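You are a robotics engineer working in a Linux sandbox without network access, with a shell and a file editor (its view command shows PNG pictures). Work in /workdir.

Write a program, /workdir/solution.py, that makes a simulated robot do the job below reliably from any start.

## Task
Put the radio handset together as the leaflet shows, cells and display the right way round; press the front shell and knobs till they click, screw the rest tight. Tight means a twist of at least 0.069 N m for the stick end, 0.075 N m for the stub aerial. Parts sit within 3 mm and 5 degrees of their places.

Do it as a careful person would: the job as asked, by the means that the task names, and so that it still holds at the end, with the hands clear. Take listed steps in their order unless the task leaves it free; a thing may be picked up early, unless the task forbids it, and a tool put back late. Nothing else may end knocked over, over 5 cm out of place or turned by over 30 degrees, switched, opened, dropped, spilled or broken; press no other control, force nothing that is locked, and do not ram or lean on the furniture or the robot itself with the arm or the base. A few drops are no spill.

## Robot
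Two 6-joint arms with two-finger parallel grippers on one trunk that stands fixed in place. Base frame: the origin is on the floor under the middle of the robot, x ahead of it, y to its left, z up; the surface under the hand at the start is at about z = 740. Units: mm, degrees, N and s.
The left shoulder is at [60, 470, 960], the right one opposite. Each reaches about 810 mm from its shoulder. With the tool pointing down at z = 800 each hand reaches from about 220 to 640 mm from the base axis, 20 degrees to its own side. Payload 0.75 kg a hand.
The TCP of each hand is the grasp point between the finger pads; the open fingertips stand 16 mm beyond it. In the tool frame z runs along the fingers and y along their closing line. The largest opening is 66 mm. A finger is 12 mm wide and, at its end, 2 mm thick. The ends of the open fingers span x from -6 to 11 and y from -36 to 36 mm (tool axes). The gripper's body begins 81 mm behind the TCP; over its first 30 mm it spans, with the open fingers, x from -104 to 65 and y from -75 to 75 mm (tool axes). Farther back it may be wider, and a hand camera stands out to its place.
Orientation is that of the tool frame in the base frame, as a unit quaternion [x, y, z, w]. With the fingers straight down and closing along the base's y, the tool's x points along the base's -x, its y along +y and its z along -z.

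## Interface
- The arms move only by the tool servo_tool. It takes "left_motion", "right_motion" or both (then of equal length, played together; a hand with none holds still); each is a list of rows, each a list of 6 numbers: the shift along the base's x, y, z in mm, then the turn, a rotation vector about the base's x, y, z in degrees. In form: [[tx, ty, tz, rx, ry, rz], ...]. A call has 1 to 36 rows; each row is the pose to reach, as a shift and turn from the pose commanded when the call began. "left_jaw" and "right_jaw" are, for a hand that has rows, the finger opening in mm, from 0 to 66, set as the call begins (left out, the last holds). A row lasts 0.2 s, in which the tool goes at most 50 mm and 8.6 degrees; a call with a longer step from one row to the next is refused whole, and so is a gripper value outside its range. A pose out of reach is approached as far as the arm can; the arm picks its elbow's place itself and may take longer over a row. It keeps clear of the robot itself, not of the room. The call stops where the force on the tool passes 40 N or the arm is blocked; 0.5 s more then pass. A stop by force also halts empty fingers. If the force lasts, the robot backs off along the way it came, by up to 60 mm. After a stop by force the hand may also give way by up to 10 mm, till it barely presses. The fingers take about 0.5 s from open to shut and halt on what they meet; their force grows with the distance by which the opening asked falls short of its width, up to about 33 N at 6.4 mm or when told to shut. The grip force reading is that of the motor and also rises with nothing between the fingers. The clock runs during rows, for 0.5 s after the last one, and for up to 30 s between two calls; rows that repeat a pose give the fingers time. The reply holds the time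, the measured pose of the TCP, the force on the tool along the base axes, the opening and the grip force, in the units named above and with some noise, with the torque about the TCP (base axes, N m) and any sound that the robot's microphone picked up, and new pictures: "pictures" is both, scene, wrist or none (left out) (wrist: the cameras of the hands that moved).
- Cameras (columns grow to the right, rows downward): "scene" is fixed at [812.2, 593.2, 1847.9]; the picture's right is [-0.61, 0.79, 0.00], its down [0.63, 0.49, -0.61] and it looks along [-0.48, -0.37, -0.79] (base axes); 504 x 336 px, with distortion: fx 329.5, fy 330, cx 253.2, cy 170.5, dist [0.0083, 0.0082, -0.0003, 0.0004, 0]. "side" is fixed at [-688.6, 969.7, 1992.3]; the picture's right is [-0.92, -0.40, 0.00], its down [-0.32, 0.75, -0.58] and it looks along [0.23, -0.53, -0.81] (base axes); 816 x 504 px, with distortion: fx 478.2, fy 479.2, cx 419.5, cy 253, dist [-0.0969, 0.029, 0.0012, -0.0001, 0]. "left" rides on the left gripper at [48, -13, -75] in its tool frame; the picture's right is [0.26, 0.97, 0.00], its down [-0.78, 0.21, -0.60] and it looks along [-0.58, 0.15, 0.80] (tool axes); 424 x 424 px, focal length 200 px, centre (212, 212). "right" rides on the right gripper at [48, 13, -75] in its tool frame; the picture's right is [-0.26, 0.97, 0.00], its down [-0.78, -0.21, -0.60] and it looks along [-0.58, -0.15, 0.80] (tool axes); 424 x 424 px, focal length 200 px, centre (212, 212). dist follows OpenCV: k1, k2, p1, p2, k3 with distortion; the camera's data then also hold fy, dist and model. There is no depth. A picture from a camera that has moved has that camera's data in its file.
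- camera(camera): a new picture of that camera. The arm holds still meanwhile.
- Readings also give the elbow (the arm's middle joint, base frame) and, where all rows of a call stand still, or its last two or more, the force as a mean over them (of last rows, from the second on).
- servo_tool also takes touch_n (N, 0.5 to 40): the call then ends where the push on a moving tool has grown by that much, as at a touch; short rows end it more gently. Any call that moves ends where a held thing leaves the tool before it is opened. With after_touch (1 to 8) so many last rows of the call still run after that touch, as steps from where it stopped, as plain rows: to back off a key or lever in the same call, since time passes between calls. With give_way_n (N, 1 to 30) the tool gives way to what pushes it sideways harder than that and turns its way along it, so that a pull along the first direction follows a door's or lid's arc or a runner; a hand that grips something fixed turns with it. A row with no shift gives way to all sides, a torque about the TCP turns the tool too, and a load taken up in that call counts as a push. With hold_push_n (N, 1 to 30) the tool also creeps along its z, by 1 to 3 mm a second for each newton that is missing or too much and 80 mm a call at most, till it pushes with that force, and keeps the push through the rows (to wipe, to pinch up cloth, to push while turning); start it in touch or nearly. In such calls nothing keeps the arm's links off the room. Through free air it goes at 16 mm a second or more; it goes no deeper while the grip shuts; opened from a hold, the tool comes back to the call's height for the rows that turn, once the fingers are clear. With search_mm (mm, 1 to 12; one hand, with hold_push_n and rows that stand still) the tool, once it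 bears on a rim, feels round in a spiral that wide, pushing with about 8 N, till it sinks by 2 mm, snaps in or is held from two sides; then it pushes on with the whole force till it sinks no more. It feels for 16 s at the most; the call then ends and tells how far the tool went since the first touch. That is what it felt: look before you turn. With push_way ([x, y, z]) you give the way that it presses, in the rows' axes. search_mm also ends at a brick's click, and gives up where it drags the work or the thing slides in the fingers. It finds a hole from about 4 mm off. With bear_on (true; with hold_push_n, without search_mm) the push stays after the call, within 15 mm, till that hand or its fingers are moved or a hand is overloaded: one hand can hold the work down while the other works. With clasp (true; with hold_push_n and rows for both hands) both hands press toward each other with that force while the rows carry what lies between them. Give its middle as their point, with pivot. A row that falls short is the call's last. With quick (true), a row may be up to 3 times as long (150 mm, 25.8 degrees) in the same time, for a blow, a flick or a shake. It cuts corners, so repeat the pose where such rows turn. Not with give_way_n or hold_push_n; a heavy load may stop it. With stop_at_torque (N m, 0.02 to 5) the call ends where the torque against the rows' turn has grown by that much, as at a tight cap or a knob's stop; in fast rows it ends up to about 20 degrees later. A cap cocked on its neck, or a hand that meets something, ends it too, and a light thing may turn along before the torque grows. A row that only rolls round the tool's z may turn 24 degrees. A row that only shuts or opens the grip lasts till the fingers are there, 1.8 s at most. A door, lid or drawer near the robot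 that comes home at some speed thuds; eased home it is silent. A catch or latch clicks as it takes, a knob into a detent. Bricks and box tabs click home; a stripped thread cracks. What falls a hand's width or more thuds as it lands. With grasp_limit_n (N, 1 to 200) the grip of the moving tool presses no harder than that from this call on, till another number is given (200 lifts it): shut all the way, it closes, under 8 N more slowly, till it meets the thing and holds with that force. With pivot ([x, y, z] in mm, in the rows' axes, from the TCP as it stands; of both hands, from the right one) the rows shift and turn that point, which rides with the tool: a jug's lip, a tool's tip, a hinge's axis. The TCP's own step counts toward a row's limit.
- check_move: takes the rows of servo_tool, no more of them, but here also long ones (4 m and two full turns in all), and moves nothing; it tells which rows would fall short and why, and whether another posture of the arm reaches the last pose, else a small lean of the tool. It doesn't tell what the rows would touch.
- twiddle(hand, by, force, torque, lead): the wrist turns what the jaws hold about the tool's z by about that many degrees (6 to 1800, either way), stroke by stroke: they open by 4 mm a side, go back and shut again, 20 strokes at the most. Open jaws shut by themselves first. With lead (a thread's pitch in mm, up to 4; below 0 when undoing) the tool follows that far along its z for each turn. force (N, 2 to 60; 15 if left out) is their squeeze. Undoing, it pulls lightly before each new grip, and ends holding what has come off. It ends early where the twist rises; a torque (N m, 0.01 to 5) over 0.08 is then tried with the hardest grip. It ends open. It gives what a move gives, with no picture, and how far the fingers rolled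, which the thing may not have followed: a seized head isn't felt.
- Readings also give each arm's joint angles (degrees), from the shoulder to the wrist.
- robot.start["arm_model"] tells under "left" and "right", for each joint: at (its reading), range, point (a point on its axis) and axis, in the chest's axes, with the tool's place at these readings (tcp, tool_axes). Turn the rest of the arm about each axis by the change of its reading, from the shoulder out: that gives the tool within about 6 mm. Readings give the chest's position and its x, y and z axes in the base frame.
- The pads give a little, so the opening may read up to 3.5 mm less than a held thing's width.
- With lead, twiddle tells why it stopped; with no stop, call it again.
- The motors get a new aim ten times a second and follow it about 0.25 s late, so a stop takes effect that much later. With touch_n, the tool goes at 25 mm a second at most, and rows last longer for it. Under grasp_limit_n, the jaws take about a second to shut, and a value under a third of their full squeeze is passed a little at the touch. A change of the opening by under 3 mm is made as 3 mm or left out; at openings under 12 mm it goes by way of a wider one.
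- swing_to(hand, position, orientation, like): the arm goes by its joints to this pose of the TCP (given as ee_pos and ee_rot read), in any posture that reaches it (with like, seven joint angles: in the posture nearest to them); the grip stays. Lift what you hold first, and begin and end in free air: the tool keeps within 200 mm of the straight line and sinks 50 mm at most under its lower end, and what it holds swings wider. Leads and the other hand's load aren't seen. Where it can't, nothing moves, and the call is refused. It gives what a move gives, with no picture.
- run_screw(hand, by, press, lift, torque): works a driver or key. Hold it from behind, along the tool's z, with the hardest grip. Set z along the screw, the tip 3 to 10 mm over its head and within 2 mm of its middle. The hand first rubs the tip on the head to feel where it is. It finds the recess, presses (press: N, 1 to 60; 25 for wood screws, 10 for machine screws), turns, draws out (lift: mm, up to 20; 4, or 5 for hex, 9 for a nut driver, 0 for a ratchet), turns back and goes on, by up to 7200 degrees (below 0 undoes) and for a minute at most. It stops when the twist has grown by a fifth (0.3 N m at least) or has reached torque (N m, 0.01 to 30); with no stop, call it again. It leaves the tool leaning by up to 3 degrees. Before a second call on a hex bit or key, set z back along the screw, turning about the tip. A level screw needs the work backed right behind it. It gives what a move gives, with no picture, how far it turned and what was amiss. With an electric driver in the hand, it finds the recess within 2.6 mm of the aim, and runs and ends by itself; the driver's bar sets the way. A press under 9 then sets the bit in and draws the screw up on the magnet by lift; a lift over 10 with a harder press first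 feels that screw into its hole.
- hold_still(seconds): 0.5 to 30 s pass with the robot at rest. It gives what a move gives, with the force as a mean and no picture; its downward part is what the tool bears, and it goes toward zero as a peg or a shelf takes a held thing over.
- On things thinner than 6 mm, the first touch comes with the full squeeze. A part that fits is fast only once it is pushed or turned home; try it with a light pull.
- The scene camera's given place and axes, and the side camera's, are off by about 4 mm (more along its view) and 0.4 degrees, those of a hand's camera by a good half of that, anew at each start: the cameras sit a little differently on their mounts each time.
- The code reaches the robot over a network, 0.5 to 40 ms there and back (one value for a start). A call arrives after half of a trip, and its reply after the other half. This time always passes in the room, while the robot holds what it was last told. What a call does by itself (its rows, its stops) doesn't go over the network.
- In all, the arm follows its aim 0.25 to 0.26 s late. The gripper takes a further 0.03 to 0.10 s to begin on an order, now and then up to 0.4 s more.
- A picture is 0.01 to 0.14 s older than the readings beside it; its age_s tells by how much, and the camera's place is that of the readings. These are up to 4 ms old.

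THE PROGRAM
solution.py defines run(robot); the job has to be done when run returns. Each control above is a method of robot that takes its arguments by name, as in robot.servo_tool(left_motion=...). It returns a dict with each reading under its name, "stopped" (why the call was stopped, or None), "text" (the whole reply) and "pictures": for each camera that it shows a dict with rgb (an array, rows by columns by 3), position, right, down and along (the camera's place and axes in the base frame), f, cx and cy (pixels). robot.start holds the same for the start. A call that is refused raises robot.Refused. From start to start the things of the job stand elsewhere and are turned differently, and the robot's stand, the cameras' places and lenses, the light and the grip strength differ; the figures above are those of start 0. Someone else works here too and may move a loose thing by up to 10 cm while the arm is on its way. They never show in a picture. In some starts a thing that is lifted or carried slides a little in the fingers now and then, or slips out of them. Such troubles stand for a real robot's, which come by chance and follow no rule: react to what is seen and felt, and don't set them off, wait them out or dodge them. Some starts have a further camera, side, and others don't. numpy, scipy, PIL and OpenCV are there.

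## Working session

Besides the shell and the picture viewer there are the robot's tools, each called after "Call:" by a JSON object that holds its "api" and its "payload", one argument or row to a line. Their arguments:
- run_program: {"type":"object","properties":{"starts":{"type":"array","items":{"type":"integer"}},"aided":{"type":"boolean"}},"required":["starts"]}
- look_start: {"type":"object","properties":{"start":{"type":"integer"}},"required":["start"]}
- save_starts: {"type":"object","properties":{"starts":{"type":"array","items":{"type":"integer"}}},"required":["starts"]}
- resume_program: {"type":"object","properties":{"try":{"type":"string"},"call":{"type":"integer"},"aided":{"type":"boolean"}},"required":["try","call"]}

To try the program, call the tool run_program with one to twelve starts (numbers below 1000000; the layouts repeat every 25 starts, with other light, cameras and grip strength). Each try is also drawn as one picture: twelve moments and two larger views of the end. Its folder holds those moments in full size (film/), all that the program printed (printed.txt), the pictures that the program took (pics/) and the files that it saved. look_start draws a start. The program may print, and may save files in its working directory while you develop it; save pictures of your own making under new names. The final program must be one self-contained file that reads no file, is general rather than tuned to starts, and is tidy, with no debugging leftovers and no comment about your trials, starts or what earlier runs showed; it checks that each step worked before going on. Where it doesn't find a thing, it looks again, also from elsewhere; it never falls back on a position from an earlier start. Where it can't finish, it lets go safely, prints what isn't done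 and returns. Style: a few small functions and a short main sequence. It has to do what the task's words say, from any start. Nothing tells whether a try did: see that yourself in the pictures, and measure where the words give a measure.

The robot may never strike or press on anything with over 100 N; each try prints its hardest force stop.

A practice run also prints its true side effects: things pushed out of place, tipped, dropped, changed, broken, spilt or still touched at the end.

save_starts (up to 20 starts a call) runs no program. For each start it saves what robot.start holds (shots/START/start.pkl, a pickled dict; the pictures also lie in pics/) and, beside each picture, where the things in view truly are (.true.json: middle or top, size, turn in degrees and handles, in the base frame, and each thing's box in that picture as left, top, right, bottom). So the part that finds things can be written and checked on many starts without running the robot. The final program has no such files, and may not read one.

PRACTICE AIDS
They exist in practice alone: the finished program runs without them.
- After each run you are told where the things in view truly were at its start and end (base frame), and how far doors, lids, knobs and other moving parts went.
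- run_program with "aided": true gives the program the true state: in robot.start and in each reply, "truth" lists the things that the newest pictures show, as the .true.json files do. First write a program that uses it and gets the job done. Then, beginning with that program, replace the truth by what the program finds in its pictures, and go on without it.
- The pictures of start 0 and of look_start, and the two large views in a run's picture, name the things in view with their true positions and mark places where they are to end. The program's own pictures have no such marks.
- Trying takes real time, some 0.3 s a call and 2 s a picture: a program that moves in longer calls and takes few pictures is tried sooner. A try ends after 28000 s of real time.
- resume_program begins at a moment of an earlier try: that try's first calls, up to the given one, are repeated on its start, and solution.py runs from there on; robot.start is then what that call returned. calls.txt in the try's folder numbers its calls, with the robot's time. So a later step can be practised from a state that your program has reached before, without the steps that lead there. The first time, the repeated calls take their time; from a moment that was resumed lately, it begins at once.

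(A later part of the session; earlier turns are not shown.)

```bash
cd /workdir && cat src/a_geometry.py src/b_models.py
```

```text
"""Assembles the radio handset with two soft arms and their hand cameras.

Lengths are in mm, angles in degrees, and a pose is a 4 x 4 matrix in the base frame.
"""
import collections
import itertools

import cv2
import numpy as np
from scipy.spatial import ConvexHull
from scipy.spatial.transform import Rotation

TABLE_TOP, MAT_TOP = 740.0, 754.0
X, Y, Z = np.eye(3)


# ---------------------------------------------------------------- geometry

def pose(position=(0, 0, 0), turn=(0, 0, 0)):
    """A pose from a position and a rotation vector; either may be a stack."""
    position, turn = np.broadcast_arrays(np.asarray(position, float), np.asarray(turn, float))
    out = np.zeros(turn.shape[:-1] + (4, 4))
    rotations = Rotation.from_rotvec(np.radians(turn.reshape(-1, 3))).as_matrix()
    out[..., :3, :3] = rotations.reshape(turn.shape[:-1] + (3, 3))
    out[..., :3, 3], out[..., 3, 3] = position, 1
    return out


def about(axis, angle):
    return pose(turn=np.multiply.outer(angle, axis))


def apply(frame, points):
    return points @ np.swapaxes(frame[..., :3, :3], -1, -2) + frame[..., None, :3, 3]


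def nudged(frame, step):
    """The frame shifted along the base axes and turned about its own origin."""
    step = np.asarray(step, float)
    out = pose(turn=step[..., 3:]) @ frame
    out[..., :3, 3] = frame[..., :3, 3] + step[..., :3]
    return out


def shifted(frame, shift):
    return pose(shift) @ frame


def raised(frame, height):
    return shifted(frame, np.multiply.outer(height, Z))


def step_between(start, end):
    """The inverse of nudged."""
    turn = end[..., :3, :3] @ np.swapaxes(start[..., :3, :3], -1, -2)
    vector = np.degrees(Rotation.from_matrix(turn.reshape(-1, 3, 3)).as_rotvec())
    return np.concatenate([end[..., :3, 3] - start[..., :3, 3], vector.reshape(turn.shape[:-1])], -1)


def norm(vectors):
    return np.linalg.norm(vectors, axis=-1)


def unit(vectors):
    return vectors / (norm(vectors)[..., None] + 1e-12)


def dot(a, b):
    return np.einsum('...i,...i->...', a, b)


inv = np.linalg.inv


def box(colour, size, heights, at=(0, 0)):
    corners = itertools.product((-size[0] / 2, size[0] / 2), (-size[1] / 2, size[1] / 2), heights)
    return colour, np.array(list(corners)) + (*at, 0)


def rod(colour, width, heights, at=(0, 0), sides=16):
    """An upright cylinder, or a cone where width is given for each height."""
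    angles = np.arange(sides) * 2 * np.pi / sides
    radii = np.broadcast_to(width, len(heights)) / (1 + np.cos(np.pi / sides))
    return colour, np.array([(at[0] + r * np.cos(a), at[1] + r * np.sin(a), z)
                             for r, z in zip(radii, heights) for a in angles])


def spread_over(hull, spacing):
    """Evenly spread points on a hull's faces, with their normals."""
    a, b, c = np.swapaxes(hull.points[hull.simplices], 0, 1)
    count = int(hull.area / spacing ** 2) + 1
    faces = np.searchsorted(np.cumsum(norm(np.cross(b - a, c - a))), (np.arange(count) + 0.5) / count * 2 * hull.area)
    u, v = np.sort(np.outer((0.7549, 0.5698), np.arange(count) + 1) % 1, axis=0)[..., None]
    return zip(a[faces] * u + b[faces] * (v - u) + c[faces] * (1 - v), hull.equations[faces, :3])


class Shape:
    """Convex solids, each with a colour, with points along their edges and patches on their faces."""

    def __init__(self, solids, spacing=2.0):
        self.solids, self.spacing = solids, spacing
        self.corners = np.vstack([corners for _, corners in solids])
        self.radius = norm(self.corners).max()
        planes, samples, patches = [], [], []
        for colour, corners in solids:
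            hull = ConvexHull(corners)
            planes.append(np.unique(hull.equations.round(4), axis=0))
            patches += [(*patch, colour) for patch in spread_over(hull, 2 * spacing)]
            for face, neighbours in enumerate(hull.neighbors):
                for k, other in enumerate(neighbours):
                    normals = hull.equations[[face, other], :3]
                    if other > face and dot(*normals) < 0.9999:
                        a, b = corners[np.delete(hull.simplices[face], k)]
                        count = max(1, round(norm(b - a) / spacing))
                        samples += [(a + (b - a) * (i + 0.5) / count, (b - a) / count, normals,
                                     corners.mean(0), colour) for i in range(count)]
        self.points, self.tangents, self.normals, self.middles, self.colours = map(np.array, zip(*samples))
        self.sharp = dot(self.normals[:, 0], self.normals[:, 1]) < 0.8
        self.first_plane = np.cumsum([0] + [len(p) for p in planes[:-1]])
        self.planes = np.vstack(planes).T.astype(np.float32)
        points, normals, colours = map(np.array, zip(*patches))
        bare = self.distance(points + 0.1 * normals) > 0
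        self.patches = points[bare], normals[bare], colours[bare]

    def heights(self, points):
        return points.astype(np.float32) @ self.planes[:3] + self.planes[3]

    def distance(self, points):
        """How far each point lies outside the shape; never more than the true distance."""
        return np.maximum.reduceat(self.heights(points), self.first_plane, -1).min(-1)

    def hides(self, eye, points, margin=-0.25):
        """Whether the shape, grown by the margin, stands between the eye and each point."""
        start, end = self.heights(eye) - margin, self.heights(points) - margin
        with np.errstate(all='ignore'):
            crossing = start / (start - end)
        enters = np.maximum.reduceat(np.where(start > 0, np.where(end > 0, 2, crossing), 0), self.first_plane, -1)
        leaves = np.minimum.reduceat(np.where(end > 0, crossing, 1), self.first_plane, -1)
        return (enters < leaves).any(-1)


# ---------------------------------------------------------------- kinematics

UPPER_ARM, UPPER_ARM_BEND, FOREARM, HAND = 305.84, 11.23, 300.05, 199.8


def shoulder(side):
    """side is 1 for the right arm and -1 for the left."""
    return np.array([60.0, -470.0 * side, 960.0])


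def forward(side, joints):
    waist, lift, elbow, twist, wrist, roll = np.moveaxis(joints, -1, 0)
    links = [(Z * side, waist, 0), (Y, lift + UPPER_ARM_BEND, UPPER_ARM), (Y, elbow - UPPER_ARM_BEND, FOREARM),
             (Z * side, twist, 0), (Y, wrist, HAND), (Z * side, roll, 0)]
    frame = pose(shoulder(side))
    for axis, angle, length in links:
        frame = frame @ about(axis, angle)
        frame[..., :3, 3] += frame[..., :3, 2] * length
    return frame


def inverse(side, tool):
    """Joint angles for a tool pose; out of reach, the elbow comes out straight."""
    reach = tool[..., :3, 3] - tool[..., :3, 2] * HAND - shoulder(side)
    span = norm(reach)

    def corner(near, far):
        return np.degrees(np.arccos(np.clip((near ** 2 + span ** 2 - far ** 2) / (2 * near * span), -1, 1)))

    waist = np.degrees(np.arctan2(reach[..., 1], reach[..., 0]))
    slope = np.degrees(np.arccos(reach[..., 2] / span))
    lift, forearm = slope - corner(UPPER_ARM, FOREARM) - UPPER_ARM_BEND, slope + corner(FOREARM, UPPER_ARM)
    rest = about(Y, -forearm) @ about(Z, -waist) @ tool
    twist, roll = np.arctan2(rest[..., 1, 2], rest[..., 0, 2]), np.arctan2(rest[..., 2, 1], -rest[..., 2, 0])
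    wrist = np.degrees(np.arccos(np.clip(rest[..., 2, 2], -1, 1)))
    return np.stack([side * waist, lift, forearm - lift, side * np.degrees(twist), wrist, side * np.degrees(roll)], -1)


def jacobian(side, joints):
    return step_between(forward(side, joints), forward(side, joints + np.eye(6) * 0.01)).T / 0.01


def camera_mount(side):
    mount = pose((47.7, 12.65 * side, -75))
    return mount @ about(Z, -90 + 14.85 * side) @ about(X, 36.67) @ about(Z, 180)


# ---------------------------------------------------------------- models

# Each colour is one or two boxes in the space of tones: brightness, red over green, green over blue.
COLOURS = dict(any=[((0, 9), (-9, 9), (-9, 9))],
               mat=[((4.2, 5.6), (-0.24, -0.08), (0.08, 0.22))],
               wood=[((4.4, 5.6), (0.12, 0.26), (0.2, 0.36)), ((5.35, 9), (0, 0.2), (0.2, 0.32))],
               black=[((0, 4.2), (-0.1, 0.15), (-0.04, 0.2)), ((0, 4.6), (-0.03, 0.07), (-0.05, 0.08))],
               grey=[((0, 9), (-0.04, 0.07), (-0.05, 0.08))],
               white=[((4.7, 9), (-0.03, 0.1), (-0.04, 0.13))],
               screen=[((4.8, 9), (-0.07, 0.01), (0.08, 0.22))],
               red=[((0, 9), (0.5, 2), (0, 0.33))],
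               orange=[((4.6, 9), (0.33, 0.7), (0.22, 0.48))],
               yellow=[((0, 9), (0.05, 0.35), (0.47, 2))],
               green=[((0, 9), (-1, -0.15), (0.33, 0.62))],
               teal=[((0, 4.45), (-1, -0.02), (0, 0.22)), ((0, 5.3), (-1, -0.27), (-0.01, 0.1))],
               sky=[((4.7, 9), (-0.33, -0.17), (-0.16, -0.05))],
               blue=[((0, 5.2), (-1, -0.12), (-1, -0.2))],
               purple=[((0, 9), (0.08, 0.45), (-1, -0.15))],
               lilac=[((0, 9), (-0.02, 0.12), (-0.14, 0.08))])
COLOUR_RANGES = np.array([(boxes[0], boxes[-1]) for boxes in COLOURS.values()], np.float32)
(ANY, GREEN_MAT, WOOD, BLACK, GREY, WHITE, SCREEN, RED, ORANGE, YELLOW, GREEN, TEAL, SKY, BLUE, PURPLE,
 LILAC) = range(len(COLOURS))
SIGNS = (1, -1)
ROUND = 24


def loft(colour, *levels):
    """A solid through rectangles, each given by its x range, y range and height."""
    return colour, np.array([(x, y, z) for xs, ys, z in levels for x in xs for y in ys])


FINGER = Shape([loft(BLACK, ((-1.6, 8.3), (0, 1.8), 15.8), ((-16, 16.4), (3.9, 19.8), -25)),
                loft(BLACK, ((-16, 16.4), (3.9, 19.8), -25), ((-26, 23), (6, 27), -50)),
                loft(BLACK, ((8, 22), (3, 24), -38), ((8, 29), (2, 24), -48), ((-26, 29), (1, 24), -81))], 3)
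FINGERTIP, PAD_MIDDLE, WIDE_OPEN = 15.8, 3.3, 66
GRIPPER_BODY = Shape([box(BLACK, (64, 156), (-120, -78)), box(BLACK, (44, 56), (-110, -70), (48, 0)),
                      box(BLACK, (80, 60), (-135, -89), (-68, 0)), box(BLACK, (80, 90), (-230, -120))], 5)


def finger_poses(tool, opening):
    return [tool @ np.diag([1, sign, 1, 1]) @ pose((0, opening / 2, 0)) for sign in SIGNS]


def frame_walls(size, wall, heights, at=(0, 0), colour=GREY):
    """Four walls round an opening of the given size."""
    return [box(colour, np.where(axis, wall, np.add(size, 2 * wall)), heights, at + sign * axis * np.add(size, wall) / 2)
            for axis in np.eye(2) for sign in SIGNS]


FLOOR = 4.0
POCKETS = [((15.2, 15.2), 14, (54, sign * y)) for sign in SIGNS for y in (22, 50, 74)] + \
          [((51.2, 51.2), 12, (8, sign * 52)) for sign in SIGNS] + \
          [((25.2, 33.2), 11, (22, 0)), ((29.2, 41.2), 13, (-14, 0))]
SHELL_SOLIDS = (
    [box(GREY, (138, 178), (0, FLOOR))] + frame_walls((134, 174), 3, (0, 12))
    + [wall for size, top, at in POCKETS for wall in frame_walls(size, 2, (FLOOR, top), at)]
    + [box(GREY, (9.5, 1.6), (FLOOR, 18), (-45, y)) for y in (-81, -13, 13, 81)]
    + [box(GREY, (2.2, 6), (FLOOR, 15), (x, y)) for x in (-34, -56) for y in (-71, -23, 23, 71)]
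    + [box(GREY, (3.5, 4), (FLOOR, 19), (x, sign * y)) for sign in SIGNS
       for x, y in ((65, 35), (-65, 8), (18, 85), (-30, 85))]
    + [box(ANY, (3.2, 12.2), (FLOOR, 4.3), (-45, y)) for y in (-59, -35, 35, 59)]
    + [box(ANY, (12.2, 3.2), (FLOOR, 4.3), (-45, y)) for y in (-59, 35)]
    + [box(GREY, (24.5, 17.5), (0, 12), (82.3, 0)), rod(ANY, 9.2, (12, 27.3), (86, 0), 6),
       rod(ANY, (6, 6, 3.6), (27.3, 34, 35.2), (86, 0), 12)])
NEST = [box(GREY, (5.3, 28), (0, 6), (a * 73.5, b * 49)) for a in SIGNS for b in SIGNS] + \
       [box(GREY, (108, 5.3), (0, 6), (0, sign * 93.5)) for sign in SIGNS]
PINS = [rod(GREY, 4.5, (0, 8), at, 6) for at in [(-115, 28), (-115, -28), (-100, -240), (-100, -287), (35, -290)]
        + list(itertools.product((-84, -106), (149, 197, 245, 293)))]
MAT_SIZE, TABLE_EDGE = np.array([300, 650]), -200
MAT = Shape([box(GREEN_MAT, MAT_SIZE - 9.4, (-0.05, 0))], 6)
MAT_WITH_SHELL = Shape(MAT.solids + NEST + SHELL_SOLIDS, 5)
UPRIGHT, UPSIDE_DOWN = np.eye(4), about(X, 180)
ON_SIDE = [about(Y, 90) @ about(Z, turn) for turn in (0, 90, 180, 270)]


def by_sides(point, along_x, along_y):
    """A hold: the ways to pinch a point, each with the turn that brings y onto the closing line, and the width."""
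    return [(point, 90 * k * Z, width) for k, width in enumerate((along_y, along_x) * 2) if width]


def by_round(height, width):
    return [(height * Z, turn * Z, width) for turn in np.arange(ROUND) * 360 / ROUND]


def by_ends(length):
    return [(length / 2 * Z, 90 * sign * X, length) for sign in SIGNS]


class Kind:
    """A kind of part.

    Its first solid is its body. repeats tells how often a full turn about z brings it onto itself, and rests how it
    can lie. Its first hold is the one by which it goes into its seat.
    """

    def __init__(self, name, solids, repeats, rests, holds, spacing=2.0):
        self.name, self.repeats, self.rests, self.holds = name, repeats, np.array(rests), holds
        self.shape = Shape(solids, spacing)
        self.colour, corners = solids[0]
        self.middle, self.size = corners.mean(0), np.ptp(corners, axis=0)
        self.body = Shape([solid for solid in solids if solid[0] == self.colour], 1.5 * spacing)
        self.body.sharp[:] = False


def toggle(name, colour):
    solids = [box(colour, (13.5, 13.5), (0, 26.3)), rod(ANY, 6.2, (26.3, 33)),
              rod(colour, (3, 4.9, 2.5), (33, 45.8, 47.3), sides=8)]
    return Kind(name + ' toggle', solids, 4, [UPRIGHT, ON_SIDE[0]], [by_sides(20 * Z, 14, 14), by_ends(47)])


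def gimbal(name, colour):
    solids = [box(colour, (49, 49), (0, 24.6)), rod(ANY, 39.7, (24.6, 27), sides=20), rod(GREY, 26.7, (26, 27.2)),
              rod(ANY, 6.6, (27, 42), sides=8), rod(ANY, (3.6, 3.6, 2), (42, 48.5, 49.5), sides=8)]
    return Kind(name + ' gimbal', solids, 4, [UPRIGHT, ON_SIDE[0]], [by_sides(19 * Z, 50, 50), by_round(38, 7)], 3)


BACK = Kind('back shell', SHELL_SOLIDS, 1, [UPRIGHT],
            [by_sides((-68.5, y, z), 3, None) for z in (10, 11, 12, 13) for y in (35, 47, 56)], 3)
RADIO = Kind('radio module', [box(PURPLE, (23.4, 31.6), (0, 17)), box(LILAC, (17.5, 22.3), (17, 19.2))],
             2, [UPRIGHT, UPSIDE_DOWN] + ON_SIDE[:2], [by_sides(z * Z, 24, 32) for z in (14, 9)] + [by_ends(19)])
CELL = Kind('cell', [rod(SKY, 18, (0, 53)), rod(RED, 18, (53, 65))], ROUND, [ON_SIDE[0], UPRIGHT],
            [by_round(32.5, 18)], 3)
DISPLAY = Kind('display', [box(BLACK, (27.4, 39.2), (0, 26.8)), box(SCREEN, (17.4, 34.2), (26, 27.1), (2.9, 0)),
                           box(ORANGE, (4.6, 34.6), (26, 27.1), (-10.5, 0))],
               1, [UPRIGHT, UPSIDE_DOWN] + ON_SIDE, [by_sides(z * Z, 28, 40) for z in (19, 13)] + [by_ends(27)], 3)
TOGGLES = [toggle('red', RED), toggle('yellow', YELLOW), toggle('green', GREEN), toggle('white', WHITE)]
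POT = Kind('potentiometer', [box(TEAL, (13.5, 13.5), (0, 20.4)), box(ANY, (13.5, 13.5), (20.4, 26.1)),
                             box(WHITE, (12.5, 12.5), (26, 26.3)), rod(ANY, 7.5, (26.3, 32.2), sides=12),
                             rod(ANY, (4.9, 4.9, 2.5), (32, 38.3, 39.3), sides=8)],
           4, [UPRIGHT, ON_SIDE[0]], [by_sides(20 * Z, 14, 14), by_ends(39)])
GIMBALS = [gimbal('red', RED), gimbal('blue', BLUE)]
PLATE = 24.0
FRONT = Kind('front shell', [box(WHITE, (140, 180), (0, PLATE)), box(ANY, (22, 11.5), (PLATE, 38.3), (18, 0)),
                             box(ANY, (25, 36.5), (PLATE - 1, PLATE + 0.1), (-14, 0))]
             + [rod(ANY, width, (PLATE - 1, PLATE + 0.1), (x, sign * y), sides) for sign in SIGNS
                for width, x, y, sides in ((42, 8, 52, 24), (9, 54, 22, 8), (9, 54, 50, 8), (9, 54, 74, 8))],
             1, [UPRIGHT], [by_sides((18, 0, z), 22, 12) for z in (31, 34)], 4)
KNOB = Kind('knob', [rod(BLACK, 15.6, (0, 14)), rod(WHITE, 11.3, (13, 14.3))],
            ROUND, [UPRIGHT, UPSIDE_DOWN, ON_SIDE[0]], [by_round(8, 16), by_ends(14)])
STICK_END = Kind('stick end', [rod(YELLOW, 13.4, (0, 17.6)), rod(ANY, 4.5, (-0.1, 1), sides=8)],
                 ROUND, [UPRIGHT, UPSIDE_DOWN, ON_SIDE[0]], [by_round(9.5, 14), by_ends(18)], 1.5)
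AERIAL = Kind('aerial', [rod(BLACK, (11.6, 8.3, 5), (18, 79.6, 81.2)), rod(BLACK, 14.4, (0, 18))],
              ROUND, [UPRIGHT, ON_SIDE[0] @ about(Y, 2)], [by_round(13, 15), by_round(35, 11)], 3)
```

```bash
cd /workdir && cat src/f_finding.py src/g_bench.py
```

```text
# ---------------------------------------------------------------- finding parts

FREE, SLIDING = np.array([5, 5, 5, 20, 20, 20]), np.array([5, 5, 0.3, 0.3, 0.3, 20])
QUARTER_TURNS = pose(turn=np.degrees(Rotation.create_group('O').as_rotvec()))
SEEN = 0.45


def ground(mat, points, inset=0):
    """The height of the mat or the table under each point."""
    return np.where((abs(points - mat[:3, 3])[..., :2] < MAT_SIZE / 2 - inset).all(-1), MAT_TOP, TABLE_TOP)


def middle_of(kind, frames):
    return apply(frames, kind.middle[None])[..., 0, :]


def centred(kind, turns, point):
    """The frames turned as given, with the middle of the part's body at the point."""
    return shifted(turns, point - middle_of(kind, turns))


def lowest(kind, frames):
    return apply(frames, kind.shape.corners)[..., 2].min(-1)


def set_down(kind, frames, mat):
    return raised(frames, ground(mat, middle_of(kind, frames)) - lowest(kind, frames))


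def alike_poses(kind, frame):
    return frame @ about(Z, np.arange(kind.repeats) * 360 / kind.repeats)


def levelled(kind, frame):
    """The nearest pose in which the part can rest on a level surface."""
    up = frame[2, :3]
    downs = alike_poses(kind, kind.rests[:, None])[..., 2, :3].reshape(-1, 3)
    if kind.repeats == ROUND:
        downs = np.c_[np.outer(norm(kind.rests[:, 2, :2]), unit(up[:2])), kind.rests[:, 2, 2]]
    face = frame[:3, :3] @ downs[np.argmax(downs @ up)]
    angle = np.degrees(np.arccos(np.clip(face[2], -1, 1)))
    return centred(kind, about(unit(np.cross(face, Z)), angle) @ frame, middle_of(kind, frame))


def resting_turns(kind):
    """Orientations that cover the ways in which a part may lie about."""
    step = 15 if kind.size[0] > 100 else 30
    return np.concatenate([about(Z, np.arange(0, 360 / (kind.repeats if abs(rest[2, 2]) > 0.9 else 1), step)) @ rest
                           for rest in kind.rests])


def lookalikes(kind, frame):
    """The other poses in which the part's body would fill much the same space."""
    turns = QUARTER_TURNS[(abs(abs(QUARTER_TURNS[:, :3, :3]) @ kind.size - kind.size) < 2.5).all(1)]
    if kind.repeats > 2:
        turns = np.array([UPRIGHT, UPSIDE_DOWN] + ON_SIDE * bool(np.ptp(kind.size) < 5))
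    turned = centred(kind, frame @ turns[np.trace(turns, axis1=1, axis2=2) < 3], middle_of(kind, frame))
    return np.concatenate([turned, frame @ pose(np.outer(SIGNS, Z) * kind.size[2] / 5)])


def nearest_views(kind, views, point, count):
    """The closest views that show all round the point."""
    probes = point + np.vstack([np.eye(3), -np.eye(3)]) * np.minimum(max(kind.size) / 2, (40, 40, 10))
    shares = np.array([view.shows(probes).mean() for view in views])
    order = np.argsort([view.pixels(point)[1] / (share ** 2 + 1e-6) for view, share in zip(views, shares)])
    return [views[i] for i in order[:count] if shares[i] >= 0.5]


def plausibility(kind, frames, mat, others):
    """Less than 1 for each frame in which the part would float, or lie in the ground or in other things."""
    corners, points = apply(frames, kind.shape.corners), apply(frames, kind.shape.patches[0][::3])
    gap = (corners[..., 2] - ground(mat, corners, 3)).min(-1)
    inside = np.zeros(points.shape[:-1], bool)
    for shape, frame in others:
        inside |= shape.distance(apply(inv(frame), points)) < -1
    return np.interp(gap, (-10, -2.5, 6, 12), (0.3, 1, 1, 0.7)) * (1 - 2 * inside.mean(-1))


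def refined(kind, views, frames, mat, others, reaches):
    """The frames fitted both freely and as resting on the ground, with their qualities."""
    free = fit(views, kind.shape, frames, FREE, reaches, others)[0]
    level = set_down(kind, np.array([levelled(kind, frame) for frame in free]), mat)
    frames = np.stack([free, fit(views, kind.shape, level, SLIDING, (4, 3, 2, 2), others)[0]])
    qualities = np.array([quality(views, kind.shape, some, others) * plausibility(kind, some, mat, others)
                          for some in frames])
    chosen = np.argmax(qualities + [[0], [0.03 + 0.05 / len(views)]], 0), np.arange(len(free))
    return frames[chosen], qualities[chosen]


def best_pose(kind, views, frames, mat, others, reach):
    """The pose that the views show best, near one of the frames or a lookalike of it, with its quality."""
    if len(frames) > 5:
        frames = fit(views, kind.body, frames, FREE, reach * np.array([1, 0.8, 0.6, 0.45]))[0]
        qualities = quality(views, kind.shape, frames, reach=3)
        if qualities.max() < 0.2:
            return frames[0], 0
        frames = frames[np.argsort(-qualities)[:5]]
    frames, qualities = refined(kind, views, frames, mat, others, (reach * 0.7, 4, 3, 2, 2))
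    frame, good = frames[qualities.argmax()], qualities.max()
    if good > 0.3:
        frames, qualities = refined(kind, views, lookalikes(kind, frame), mat, others, (reach, 4, 3, 2))
        if qualities.max() > good + 0.02:
            return frames[qualities.argmax()], qualities.max()
    return frame, good


class Votes:
    """How much each spot over a patch of the bench looks like each colour, over all views."""

    def __init__(self, views, low, high, heights=(7, 21, 35, 50)):
        axes = np.arange(low[0], high[0], 4), np.arange(low[1], high[1], 4), TABLE_TOP + np.array(heights)
        self.spots = np.stack(np.meshgrid(*axes, indexing='ij'), -1)
        self.views, self.samples, self.counts = views, [], np.zeros(self.spots.shape[:-1])
        for view in views:
            seen = norm(self.spots - view.camera[:3, 3]) < 420
            seen[seen] = view.shows(self.spots[seen], margin=2)
            self.samples.append((seen, view.sample(view.pixels(self.spots[seen])[0])))
            self.counts += seen
        self.bare = self.share([GREEN_MAT, WOOD])

    def share(self, colours):
        total = np.zeros(self.counts.shape)
        for seen, tone in self.samples:
            total[seen] += np.max([likeness(colour, tone) for colour in colours], 0)
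        return total / (self.counts + 0.5)

    def peaks(self, kind, mat, taken, count):
        """The likeliest spots for a kind of part, away from the (shape, pose) already taken."""
        body = self.share([kind.colour]).max(-1, keepdims=True)
        share = self.share(set(kind.shape.colours) - {ANY}) * np.sqrt(body) * (1 - self.bare) ** 2
        width = np.sort(kind.size)[1] / 4
        share = cv2.GaussianBlur(share, (0, 0), width / 4) - 0.7 * cv2.GaussianBlur(share, (0, 0), width * 0.8)
        free = np.ones(share.shape, bool)
        for shape, frame in taken:
            near = norm(self.spots - frame[:3, 3]) < shape.radius + 10
            free[near] &= shape.distance(apply(inv(frame), self.spots[near])) > 5
        share *= free * (self.spots[..., 2] > ground(mat, self.spots)) * np.where(free.all(-1), 1, 0.3)[..., None]
        for _ in range(count):
            spot = self.spots.reshape(-1, 3)[share.argmax()]
            yield spot
            share[norm((self.spots - spot)[..., :2]) < max(kind.size) * 0.7] = -1


def nearby(taken, point, distance):
    return [(shape, frame) for shape, frame in taken if norm(frame[:3, 3] - point) < shape.radius + distance]


def find(kind, count, votes, mat, taken):
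    """The poses of at most so many parts of a kind, the clearest first, with their qualities."""
    found = []
    for spot in votes.peaks(kind, mat, taken, count + 10):
        views = nearest_views(kind, votes.views, spot, 6)
        if len(views) >= 2:
            frames = centred(kind, resting_turns(kind), spot)
            frames = set_down(kind, frames, mat) if len(kind.rests) == 1 else frames
            frame, good = best_pose(kind, views, frames, mat, nearby(taken, spot, 60), 6 + max(kind.size) / 6)
            twins = [item for item in found if norm(middle_of(kind, item[0]) - middle_of(kind, frame)) < 12]
            if good > max([SEEN - 0.1] + [other for _, other in twins]):
                found = [item for item in found if not any(item is twin for twin in twins)] + [(frame, good)]
        if sum(good > SEEN + 0.2 for _, good in found) >= count:
            break
    return sorted(found, key=lambda item: -item[1])[:count]


# ---------------------------------------------------------------- the bench

GRID_CORNER, GRID_SIZE = np.array([100, -760]), np.array([840, 1680])
MARGINS, MARGIN_COSTS = (0, 1.5, 3, 6, 12), np.array([np.inf, 10, 3, 1, 0.3])
FINGER_POINTS = np.vstack([FINGER.points[::2], FINGER.patches[0][::4], FINGER.corners])
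BODY_POINTS = GRIPPER_BODY.patches[0][GRIPPER_BODY.patches[1][:, 2] > -0.5]
SET, PRESS, SCREW = range(3)


class Part:
    """A part, its seat in the back shell's frame, and how far above the seat it first meets the handset."""

    def __init__(self, kind, seat, entry, fixing=SET, torque=None):
        self.kind, self.seat, self.entry, self.fixing, self.torque = kind, seat, entry, fixing, torque
        self.frame, self.seated = None, False

    def uprightness(self, frames):
        """1 where the part is the same way up as in its seat, -1 where it is upside down."""
        return (frames[..., 2, :3] @ alike_poses(self.kind, self.seat)[:, 2, :3].T).max(-1)


def leaflet():
    """The parts in the order of assembly."""
    return ([Part(RADIO, pose((22, 0, FLOOR)), 7)]
            + [Part(CELL, pose((-45, y + 32.5, FLOOR + 9), 90 * X), 14) for y in (47, -47)]
            + [Part(DISPLAY, pose((-14, 0, FLOOR)), 9)]
            + [Part(kind, pose((54, y, FLOOR)), 10) for kind, y in zip(TOGGLES, (74, 50, -50, -74))]
            + [Part(POT, pose((54, y, FLOOR)), 10) for y in (22, -22)]
            + [Part(kind, pose((8, y, FLOOR)), 8) for kind, y in zip(GIMBALS, (52, -52))]
            + [Part(FRONT, pose((0, 0, 12)), 21, PRESS)]
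            + [Part(KNOB, pose((54, y, 36.5)), 7, PRESS) for y in (22, -22)]
            + [Part(STICK_END, pose((8, y, 46)), 7.5, SCREW, 0.069) for y in (52, -52)]
            + [Part(AERIAL, pose((86, 0, 27.3)), 8, SCREW, 0.075)])


class Bench:
    """All that is known of the arms, the mat and the parts."""

    def __init__(self, robot):
        self.arms = self.right, self.left = Arm(robot, 'right'), Arm(robot, 'left')
        self.shell, self.parts = Part(BACK, UPRIGHT, 0), leaflet()
        self.mat = self.backdrop = None

    def things(self, without=None):
        return [(part.kind.shape, part.frame) for part in [self.shell] + self.parts
                if part is not without and part.frame is not None]

    def shift_handset(self, frame):
        for part in self.parts:
            if part.seated:
                part.frame = frame @ inv(self.shell.frame) @ part.frame
        self.shell.frame = frame


def cells(points):
    return tuple(np.clip((points[..., k] + 0.5 - GRID_CORNER[k]).astype(np.int32), 0, GRID_SIZE[k] - 1) for k in (0, 1))


def stamp(heights, solids, frame):
    for _, corners in solids:
        world = apply(frame, corners)
        outline = cv2.convexHull(np.stack(cells(world)[::-1], -1))
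        x, y, width, height = cv2.boundingRect(outline)
        patch = heights[y:y + height, x:x + width]
        np.maximum(patch, cv2.fillConvexPoly(np.zeros_like(patch), outline - (x, y), world[:, 2].max()), out=patch)


def grown(heights, radius):
    return cv2.dilate(heights, cv2.getStructuringElement(cv2.MORPH_ELLIPSE, (int(2 * radius) | 1,) * 2))


def backdrop(bench, views):
    """The heights of the table, the mat and the clutter round it, which is wherever no view sees bare table."""
    layers = np.array([0, 15, 35, 60, 90, 130])
    corner = bench.mat[:2, 3] + (TABLE_EDGE + 10, -600)
    votes = Votes(views, corner, corner + (520, 1340), layers)
    clear = (votes.bare > 0.25) | (votes.counts == 0) & (layers >= 35)
    clutter = np.zeros(GRID_SIZE, np.float32)
    clutter[cells(votes.spots[:, :, 0])] = TABLE_TOP + np.where(clear, layers, 200).min(-1)
    heights, known = np.full(GRID_SIZE, TABLE_TOP, np.float32), np.zeros(GRID_SIZE, np.float32)
    stamp(heights, [box(ANY, MAT_SIZE, (-1, 0))] + NEST + PINS, bench.mat)
    for shape, frame in bench.things():
        stamp(known, shape.solids, frame)
    explained = (grown(known, 16) > 0) | (grown(heights, 8) > TABLE_TOP)
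    return np.maximum(heights, cv2.dilate(clutter * ~explained, np.ones((5, 5))))


def finger_points(openings):
    """Points on both fingers in the tool's frame, for each opening."""
    points = FINGER_POINTS + np.multiply.outer(openings, Y / 2)[..., None, :]
    return np.concatenate([points, points * (1, -1, 1)], -2)


class Relief:
    """The heights of everything but one part, on a grid of 1 mm."""

    def __init__(self, bench, without=None):
        self.heights = bench.backdrop.copy()
        for shape, frame in bench.things(without):
            stamp(self.heights, shape.solids, frame)
        self.grown = [grown(self.heights, margin) for margin in MARGINS]
        level = grown(self.heights, 1) == -grown(-self.heights, 1)
        level &= np.isin(self.heights, (TABLE_TOP, MAT_TOP))
        level[:cells(bench.mat[:3, 3] + X * TABLE_EDGE)[0]] = False
        self.room = cv2.distanceTransform(level.astype(np.uint8), cv2.DIST_L2, 5)

    def gap(self, points, margin=-1):
        """How far the lowest of the points lies above what is under or near it."""
        return (points[..., 2] - self.grown[margin][cells(points)]).min(-1)

    def crowding(self, tools, openings):
        """A cost for each tool pose that grows as things come near the gripper, and is infinite where it hits."""
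        fingers, body = apply(tools, finger_points(openings)), self.gap(apply(tools, BODY_POINTS), 3)
        under = cells(fingers)
        gaps = np.stack([(fingers[..., 2] - heights[under]).min(-1) for heights in self.grown], -1)
        cost = np.where(gaps < 1, MARGIN_COSTS, 0).max(-1) + np.maximum(0, 2.5 - gaps[..., 0]) / 2
        return np.where(body < 2, np.inf, cost + 3 * np.maximum(0, 1 - body / 20) ** 2)
```

```bash
cd /workdir && cat src/h_planning.py tools/lib.py tools/dry.py tools/det.py tools/par.sh
```

```text
# ---------------------------------------------------------------- planning

Grips = collections.namedtuple('Grips', 'poses widths openings fine sort costs')
Leg = collections.namedtuple('Leg', 'cost arm grip width opening target final')
STEEPEST, TURN_COST, STOPOVER_COST = 66, 10, 20


def tilt(tools):
    return np.degrees(np.arccos(np.clip(-tools[..., 2, 2], -1, 1)))


def tool_at(points, azimuth, lean=0, roll=0):
    """A tool that points down, leaning so that it reaches out along the azimuth."""
    return pose(points) @ about(Z, azimuth) @ about(Y, 180 - lean) @ about(Z, roll)


def azimuth(vectors):
    return np.degrees(np.arctan2(vectors[..., 1], vectors[..., 0]))


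def some(grips, which):
    return Grips(*(values[which] for values in grips))


def all_grips(part):
    """Tool poses in the part's frame. Grips of one sort differ only in ways that do not matter once it is lifted."""
    rows = np.array([(*point, *turn, width, index, k * (len(hold) < ROUND), lean, depth, gap)
                     for index, hold in enumerate(part.kind.holds) for k, (point, turn, width) in enumerate(hold)
                     for lean, depth, gap in itertools.product(range(-180, 180, 5), (4, 2), (5, 3))])
    widths, index, side, lean, depth, gap = rows[:, 6:].T
    across = np.where((part.fixing == SCREW) & (lean == 0), 0.5, PAD_MIDDLE)
    poses = pose(rows[:, :3], rows[:, 3:6]) @ about(Y, 180 - lean) @ pose(np.c_[-across, 0 * lean, depth - FINGERTIP])
    upward = (levelled(part.kind, part.frame) @ poses)[:, 2, :2]
    sort = np.unique(np.c_[index, side, (30 * upward).round()], axis=0, return_inverse=True)[1].ravel()
    costs = np.where(abs(upward[:, 1]) < 0.45, (4 - depth) / 4 + (5 - gap) / 2 + index / 4, np.inf)
    return Grips(poses, widths, widths + 2 * gap, index == 0, sort, costs)


def awkwardness(arm, tools):
    """The cost of a tool pose and of the way up from it."""
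    strain = np.maximum(arm.strain(tools), arm.strain(raised(tools, 25)))
    return np.where(tilt(tools) < STEEPEST, strain + (tilt(tools) / 25) ** 2, np.inf)


def usable_grips(arm, part, relief):
    """The cheapest grip of each sort with which the arm can take the part where it lies."""
    def self_contact(grips):
        points = apply(grips.poses, finger_points(grips.openings))
        return np.interp([part.kind.shape.distance(each).min() for each in points], (0.5, 2), (3, 0), np.inf)

    grips = all_grips(part)
    for cost in (lambda grips: awkwardness(arm, part.frame @ grips.poses),
                 lambda grips: relief.crowding(part.frame @ grips.poses, grips.openings), self_contact):
        grips.costs[:] += cost(grips)
        grips = some(grips, np.argsort(grips.costs)[:(grips.costs < np.inf).sum()])
    return some(grips, np.unique(grips.sort, return_index=True)[1])


def cheapest_leg(arm, grips, targets, costs, relief, final, prospect=None):
    """targets and costs have a row for each grip. What is dear to compute is computed only where it can matter."""
    tools = targets @ grips.poses[:, None]
    costs = costs + grips.costs[:, None] + awkwardness(arm, tools)
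    best = Leg(np.inf, *[None] * 6)
    for chunk in np.array_split(np.argsort(costs, axis=None)[:4000], 20):
        g, t = np.unravel_index(chunk, costs.shape)
        if len(chunk) == 0 or costs[g[0], t[0]] >= best.cost:
            break
        totals = costs[g, t] + relief.crowding(tools[g, t], grips.openings[g]) + (prospect(g, t) if prospect else 0)
        g, t = g[totals.argmin()], t[totals.argmin()]
        if totals.min() < best.cost:
            best = Leg(totals.min(), arm, grips.poses[g], grips.widths[g], grips.openings[g], targets[g, t], final)
    return best


def seating(bench, part, arm, grips, relief):
    seats = alike_poses(part.kind, bench.shell.frame @ part.seat)
    tilts = tilt(alike_poses(part.kind, part.seat) @ grips.poses[:, None])
    costs = np.where(grips.fine[:, None] & (tilts < (16 if part.fixing == SET else 1)), tilts / 5, np.inf)
    return cheapest_leg(arm, grips, np.broadcast_to(seats, costs.shape + (4, 4)), costs, relief, True)


def stopover(bench, part, arm, grips, relief, turn, short):
    """A leg to a free spot, on which the part may be turned by a quarter about the fingers' closing line.

    It is let go short of level by so many halves of the angle at which it would topple, and falls the rest.
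    """
    kind, level = part.kind, levelled(part.kind, part.frame)
    lean = short * min(20, np.degrees(np.arctan2(min(kind.size[:2]), np.ptp(kind.shape.corners[:, 2]))) / 2)
    lines = (level @ grips.poses)[:, :3, 1]
    square = about(Z, 90 - azimuth(lines)) @ level
    useful = part.uprightness(about(Y, turn) @ square) >= part.uprightness(level) + abs(turn) / 180 - 0.1
    useful &= tilt(about(Y, turn - lean) @ square @ grips.poses) < STEEPEST
    grips, square = some(grips, useful), square[useful]
    x, y, _ = bench.mat[:3, 3]
    spots = np.array(list(itertools.product(np.arange(x - 170, x + 70, 20), np.arange(y - 200, y + 440, 20), [0])))
    rest = about(Y, turn) @ about(Z, 90 - azimuth(lines[:1])) @ level
    radius = norm((apply(rest, kind.shape.corners) - middle_of(kind, rest)[:, None])[..., :2]).max(initial=0)
    spots = spots[(relief.room[cells(spots)] > radius + 4) & (norm((spots - shoulder(arm.side))[:, :2]) < 720)]
    spots, yaws = np.repeat(spots, 12, 0), np.tile(np.arange(0, 360, 30), len(spots))
    places = pose(spots + np.outer(ground(bench.mat, spots), Z), np.outer(yaws, Z))
    released, rests = (centred(kind, about(Y, angle) @ square, 0) for angle in (turn - lean, turn))
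    released, rests = (raised(frames, -lowest(kind, frames)) for frames in (released, rests))
    standing = (part.uprightness(rests) > 0.9)[:, None]
    costs = (TURN_COST if turn else STOPOVER_COST + 6 * abs(short)) + np.maximum(0, 2 - (relief.room[cells(spots)] - radius) / 15)
    costs = costs + np.maximum(0, norm((spots - shoulder(bench.left.side))[:, :2]) - 540) / np.where(standing, 12, 50)
    costs += (spots[:, 0] < x - 150) + 3 * (norm((spots - middle_of(kind, part.frame))[:, :2]) < 30) * (turn == 0)

    def prospect(g, t):
        return turning_cost(bench, kind, places[t] @ rests[g], relief) * (abs(rests[g, 2, 2]) < 0.5) * ~standing[g, 0]

    return cheapest_leg(arm, grips, places @ released[:, None], costs, relief, False, prospect)


def turning_cost(bench, kind, frames, relief):
    """How hard it will be to stand a part up that lies in each of the frames."""
    tools = np.array([tool_at(middle_of(kind, frames) + 2 * Z, azimuth(-frames[:, :3, 2]), lean, roll)
                      for lean, roll in ((36, 0), (42, 180))]) @ pose((-PAD_MIDDLE, 0, 2 - FINGERTIP))
    costs = np.minimum(*(arm.strain(tools) for arm in bench.arms))
    costs += np.maximum(0, 15 - relief.gap(apply(tools, BODY_POINTS[::3]))) / 3
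    return np.minimum(10, costs.min(0))


def work_site(bench, arm, grips, relief):
    """A leg that takes the back shell to free table where the arm can work on it pointing straight down."""
    x, y, _ = bench.mat[:3, 3]
    places = np.array(list(itertools.product(np.arange(x - 120, x + 100, 10), np.arange(y + 400, y + 640, 10),
                                             [TABLE_TOP], [0], [0], range(0, 360, 15))))
    sites = pose(places[:, :3], places[:, 3:])
    footprint = np.array(list(itertools.product(np.linspace(-70, 70, 15), np.linspace(-90, 90, 19), [0])) + [(95, 0, 0)])
    room = relief.room[cells(apply(sites, footprint))].min(-1)
    seats = apply(sites, np.array([part.seat[:3, 3] for part in bench.parts]))
    radii = norm((seats - shoulder(arm.side))[..., :2])
    costs = np.where(room > 6, 60 / (room + 1), np.inf) + (np.maximum(0, abs(radii - 370).max(-1) - 90) / 40) ** 2
    costs += np.maximum(0, x - 130 - seats[..., 0].min(-1)) / 20
    best = np.argsort(costs)[:600]
    return cheapest_leg(arm, grips, np.broadcast_to(sites[best], (len(grips.poses), 600, 4, 4)), costs[best], relief, True)


def plan(bench, part):
    """The cheapest next leg of the part's way to its seat."""
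    if part.kind.repeats == ROUND and abs(part.frame[2, 2]) < 0.9:
        part.frame = part.frame @ about(Z, azimuth(part.frame[2]))
    relief = Relief(bench, part)
    grips = usable_grips(bench.left, part, relief)
    if part is bench.shell:
        legs = [work_site(bench, bench.left, grips, relief)]
    else:
        legs = [seating(bench, part, bench.left, grips, relief)]
        if legs[0].cost > STOPOVER_COST:
            for arm, grips in ((bench.left, grips), (bench.right, usable_grips(bench.right, part, relief))):
                for turn, short in ((90, 1), (-90, -1), (0, 0), (0, 1), (0, -1)):
                    if len(grips.poses) and min(leg.cost for leg in legs) > STOPOVER_COST + 8 * (abs(short) > abs(turn)) - 10 * bool(turn):
                        legs.append(stopover(bench, part, arm, grips, relief, turn, short))
    leg = min(legs, key=lambda leg: leg.cost)
    if leg.cost == np.inf:
        raise Mishap('no way to take it')
    return leg


import os; os.environ['OPENBLAS_NUM_THREADS']='1'
import glob,pickle,sys,time
exec(compile(''.join(open(f).read() for f in sorted(glob.glob('/workdir/src/*.py'))),'/workdir/v/all.py','exec'))
open('/workdir/v/all.py','w').write(''.join(open(f).read() for f in sorted(glob.glob('/workdir/src/*.py'))))
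np.set_printoptions(linewidth=220,suppress=True,precision=2)
def draw(view,items,scale=3,roi=None,others=()):
    """items: (shape,frame[,colour])"""
    im=view.rgb[...,::-1]; x0,y0,x1,y1=roi if roi is not None else (0,0,424,424)
    M=np.array([[scale,0,(-x0+.5)*scale-.5],[0,scale,(-y0+.5)*scale-.5]])
    im=cv2.warpAffine(np.ascontiguousarray(im),M,(int((x1-x0)*scale),int((y1-y0)*scale)),flags=cv2.INTER_CUBIC)
    for it in items:
        which,index,border,origin,lever,tangent,middle=outline(view,it[0],it[1][None],others) if it[0] is not FINGER else fo(view,it[1])
        for u in view.pixels(origin+lever)[0]@M[:,:2].T+M[:,2]:
            if abs(u).max()<1e4: cv2.circle(im,tuple((u*16).astype(int)),10,it[2] if len(it)>2 else (255,255,0),-1,cv2.LINE_AA,4)
    return im
def fo(view,f):
    p=apply(f,FINGER.points); return 0,0,0,p,p*0,0,0
def roi_of(view,p,r):
    u,d=view.pixels(np.array(p,float)); return (u[0]-r,u[1]-r,u[0]+r,u[1]+r)
def sheet(ims,cols,name='v/a.png'):
    H=max(i.shape[0] for i in ims);W=max(i.shape[1] for i in ims)
    ims=[cv2.copyMakeBorder(i,0,H-i.shape[0],0,W-i.shape[1],0) for i in ims]
    while len(ims)%cols: ims.append(ims[0]*0)
    cv2.imwrite('/workdir/'+name,np.vstack([np.hstack(ims[i:i+cols]) for i in range(0,len(ims),cols)]))
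def label(im,t): cv2.putText(im,str(t),(2,12),0,.45,(0,255,255),1); return im
class Stub:
    def __init__(s,start): s.start=start
def load(path,tags=None):
    L=pickle.load(open('/workdir/runs/'+path+'/log.pkl','rb')); T=None
    if isinstance(L,tuple): L,T=L
    first=[r for r in L if 'left_ee_pos' in r][0]
    arms=[Arm(Stub(first),h) for h in('right','left')]; V=[]
    for i,r in enumerate(L):
        if r.get('pictures') and 'hand' in r and 'left_ee_pos' in r and r['hand'] in r['pictures']:
            a=arms[r['hand']=='left']; a.read(r); v=View(a,r['pictures'][r['hand']]['rgb']); v.tag=r.get('tag',''); v.i=i; v.truth=r.get('truth'); V.append(v)
    if T is None:
        T=[]
        for r in L:
            for t in r.get('truth') or []:
                if 'centre' in t and not any(u['name']==t['name'] and norm(np.subtract(u['centre'],t['centre']))<5 for u in T): T.append(t)
    return arms,V,T
def setup(arms,V):
    S=[v for v in V if v.tag=='survey']
    for a in arms: balance_white(a,S)
    for v in S: v.develop()
    mat=find_mat(S); mat=pose((np.round((mat[0,3]-10)/50)*50+10,np.round((mat[1,3]-30)/50)*50+30,754))
    for a in arms:
        calibrate(a,[v for v in S if v.arm is a],mat,(70,50,35,24,16,10,6,4,3,2,2,2))
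        if len(V)>len(S): calibrate(a,[v for v in V if v.arm is a and v.tag in('survey','back') and not v.develop()],mat,(3,2,2,2))
    for v in V: v.develop()
    return mat
def section(B,frame,axis,span,us,zs,s=12,shape=None,gain=1,gamma=.8):
    """edges running along axis (0:x,1:y) over span; picture of (other axis, z)"""
    U=np.arange(*us,2/s); Zs=np.arange(zs[1],zs[0],-2/s); acc=0;ws=0
    G=np.dstack(np.meshgrid(U,Zs))
    for v in B:
        t=cv2.GaussianBlur(tones(v.rgb),(0,0),.4); gx=cv2.Sobel(t,-1,1,0)/8; gy=cv2.Sobel(t,-1,0,1)/8; a=0;m=0;ls=np.linspace(*span,7)
        for l in ls:
            P=np.zeros(G.shape[:2]+(3,)); P[...,axis]=l; P[...,1-axis]=G[...,0]; P[...,2]=G[...,1]
            Pw=apply(frame,P.reshape(-1,3)).reshape(P.shape); u,d=v.pixels(Pw); n=unit(v.pixels(Pw+frame[:3,axis])[0]-u)[...,::-1]*(1,-1); u=u.astype(np.float32)
            a=a+(cv2.remap(gx,u,None,1)*n[...,:1]+cv2.remap(gy,u,None,1)*n[...,1:])/7
            m=m+cv2.resize(v.shows(Pw[::10,::10],margin=2).astype(np.float32),P.shape[1::-1])/7
        w=(m>.99)*np.minimum(1,100/d)**3; acc=acc+np.tanh(norm(a)*6)*w; ws=ws+w
    e=acc/(ws+.3); im=(np.clip(e/np.percentile(e,99.8)*gain,0,1)**1.6*255).astype(np.uint8); im=cv2.applyColorMap(cv2.resize(im,None,fx=2,fy=2),cv2.COLORMAP_INFERNO)
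    for u in range(int(np.ceil(us[0]/5)*5),int(us[1]),5): x=int((u-us[0])*s); cv2.line(im,(x,0),(x,6),(255,255,0)); cv2.putText(im,str(u),(x-8,18),0,.38,(255,255,0),1)
    for z in range(int(np.ceil(zs[0]/5)*5),int(zs[1]),5): y=int((zs[1]-z)*s); cv2.putText(im,str(z),(0,y+4),0,.38,(255,255,0),1); im[y,::6]=(255,255,0)
    return im
def cal23():
    arms,V,T=load('012_start23'); mat,E=pickle.load(open('/workdir/v/cal23.pkl','rb'))
    for a,e in zip(arms,E): a.errors=e; balance_white(a,[v for v in V if v.tag=='survey'])
    for v in V: v.develop()
    return arms,V,T,mat

def calibrated(name):
    arms,V,T=load(name); f='/workdir/runs/'+name+'/cal.pkl'
    if os.path.exists(f):
        mat,E=pickle.load(open(f,'rb'))
        for a,(e,w) in zip(arms,E): a.errors,a.white_balance=e,w
        for v in V: v.develop()
    else: mat=setup(arms,V); pickle.dump((mat,[(a.errors,a.white_balance) for a in arms]),open(f,'wb'))
    return arms,V,T,mat
ALL=[f'011_start{s}' for s in range(100,112)]
def more23(arms):
    L=pickle.load(open('/workdir/runs/008_start23/log.pkl','rb')); L=L[0] if isinstance(L,tuple) else L; V=[]
    for r in L:
        for h,p in (r.get('pictures') or {}).items():
            if h in('left','right') and 'left_ee_pos' in r:
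                a=arms[h=='left']; a.read(r); v=View(a,p['rgb']); v.tag=r.get('tag',''); V.append(v)
    return V
def ortho(v,frame,xs,ys,z,s=5):
    G=np.dstack(np.meshgrid(np.arange(xs[0],xs[1],1/s),np.arange(ys[1],ys[0],-1/s))); P=apply(frame,np.dstack([G,G[...,:1]*0+z]).reshape(-1,3)).reshape(G.shape[:2]+(3,))
    im=cv2.remap(np.ascontiguousarray(v.rgb[...,::-1]),v.pixels(P)[0].astype(np.float32),None,cv2.INTER_CUBIC)
    for x in range(int(np.ceil(xs[0]/10)*10),int(xs[1]),10): u=int((x-xs[0])*s); im[::10,u]=(255,0,255); cv2.putText(im,str(x),(u-8,10),0,.35,(255,0,255))
    for y in range(int(np.ceil(ys[0]/10)*10),int(ys[1]),10): u=int((ys[1]-y)*s); im[u,::10]=(255,0,255); cv2.putText(im,str(y),(0,u+4),0,.35,(255,0,255))
    return im
from det import *
def bench_of(n):
    f='/workdir/runs/'+n+'/found.pkl'
    arms,V,T,mat=calibrated(n); V=[v for v in V if v.tag=='survey']
    if not os.path.exists(f): pickle.dump([(k.name,fr) for k,fr,q,t in detect(n)[4]],open(f,'wb'))
    F=pickle.load(open(f,'rb')); b=Bench.__new__(Bench); b.arms=b.right,b.left=arms; b.shell,b.parts=Part(BACK,UPRIGHT,0),leaflet(); b.mat=mat; b.shell.frame=mat
    for p in b.parts:
        i=[k for k,_ in F].index(p.kind.name); p.frame=F.pop(i)[1]
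    b.backdrop=backdrop(b,V); return b
def relief_im(b):
    h=Relief(b).heights; return cv2.applyColorMap(np.uint8(np.clip((h-735)*2.5,0,255)),cv2.COLORMAP_TURBO)[::-1,::-1]
if __name__=='__main__':
  ims=[]
  for n in ALL+['012_start23']:
    if n[-3:] in sys.argv:
        b=bench_of(n); s=n[-3:]+str(b.mat[:2,3]); t0=time.time(); N=0
        for p in [b.shell]+b.parts:
            d=''
            for k in range(5):
                try: L=plan(b,p)
                except Mishap: d+=' NOWAY'; p.frame=b.shell.frame@p.seat; break
                N+=1; d+=f" {L.arm.name[0]}{tilt(p.frame@L.grip):.0f}/{tilt(L.target@L.grip):.0f}({L.cost:.0f})"
                p.frame=L.target if L.final else set_down(p.kind,levelled(p.kind,L.target),b.mat)
                if L.final: break
            if p is b.shell: d+=f' {(p.frame[:2,3]-b.mat[:2,3])} {azimuth(p.frame[:3,0]):.0f}'; ims.append(label(cv2.resize(relief_im(b),None,fx=.4,fy=.4,interpolation=3),n))
            if k>1 or 'NOWAY' in d or L.cost>11 or p is b.shell or 'gimb' in p.kind.name or 'v' in sys.argv: s+=f' |{p.kind.name[:6]}'+d
        print(s,'legs',N,'%.0fs'%(time.time()-t0),flush=True)
  pickle.dump(ims,open('/tmp/ims'+sys.argv[1],'wb'))
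from lib import *
ORDER=[(FRONT,1),(GIMBALS[0],1),(GIMBALS[1],1),(CELL,2),(DISPLAY,1),(RADIO,1),(AERIAL,1)]+[(k,1) for k in TOGGLES[:3]]+[(TOGGLES[3],1),(KNOB,2),(POT,2),(STICK_END,2)]
KEY={'front shell':'front','potentiometer':'potent','stick end':'stick end'}
def detect(n,verbose=True):
    arms,V,T,mat=calibrated(n); V=[v for v in V if v.tag=='survey']; t0=time.time()
    votes=Votes(V,mat[:2,3]-(196,450),mat[:2,3]+(210,450)); taken=[(Shape([box(GREY,(150,190),(0,18))]+SHELL_SOLIDS[-3:]),mat)]; out=[]; s=''
    for kind,c in ORDER:
        res=find(kind,c,votes,mat,taken); s+=f' MISS {kind.name}'*(c-len(res))
        if 'q' in sys.argv: s+=' '+kind.name[:4]+''.join(' %d'%(100*q) for _,q in res)
        for f,q in res:
            taken.append((kind.shape,f)); P=apply(f,kind.shape.corners); cen=apply(f,((kind.shape.corners.max(0)+kind.shape.corners.min(0))/2)[None])[0]
            key=KEY.get(kind.name,kind.name.split()[-1]); ts=[t for t in T if key in t['name']]
            t=min(ts,key=lambda t:norm(cen-t['centre'])) if ts else None; e=norm(cen-t['centre']) if t else -1; tilt=np.degrees(np.arccos(np.clip(f[2,2],-1,1)))
            out.append((kind,f,q,t)); bad=t and (e>2.2 or abs(tilt-t['tilt'])>6 and kind is not CELL) or q<.55
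            if bad: s+=f" | {kind.name} q{q:.2f} e{e:.1f} tilt {tilt:.0f}/{t and t['tilt']}"
    print(n[-3:],len(out),'%.1fs'%(time.time()-t0),s,flush=True)
    return arms,V,T,mat,out
if __name__=='__main__':
    for n in ALL+['012_start23']:
        if len(sys.argv)<2 or n[-3:] in sys.argv: detect(n)
#!/bin/bash
# par.sh script: runs on both cores
python $1 100 101 102 103 104 105 t23 $2 > /tmp/o1 2>&1 & python $1 106 107 108 109 110 111 $2 > /tmp/o2 2>&1; wait; cat /tmp/o1 /tmp/o2
```

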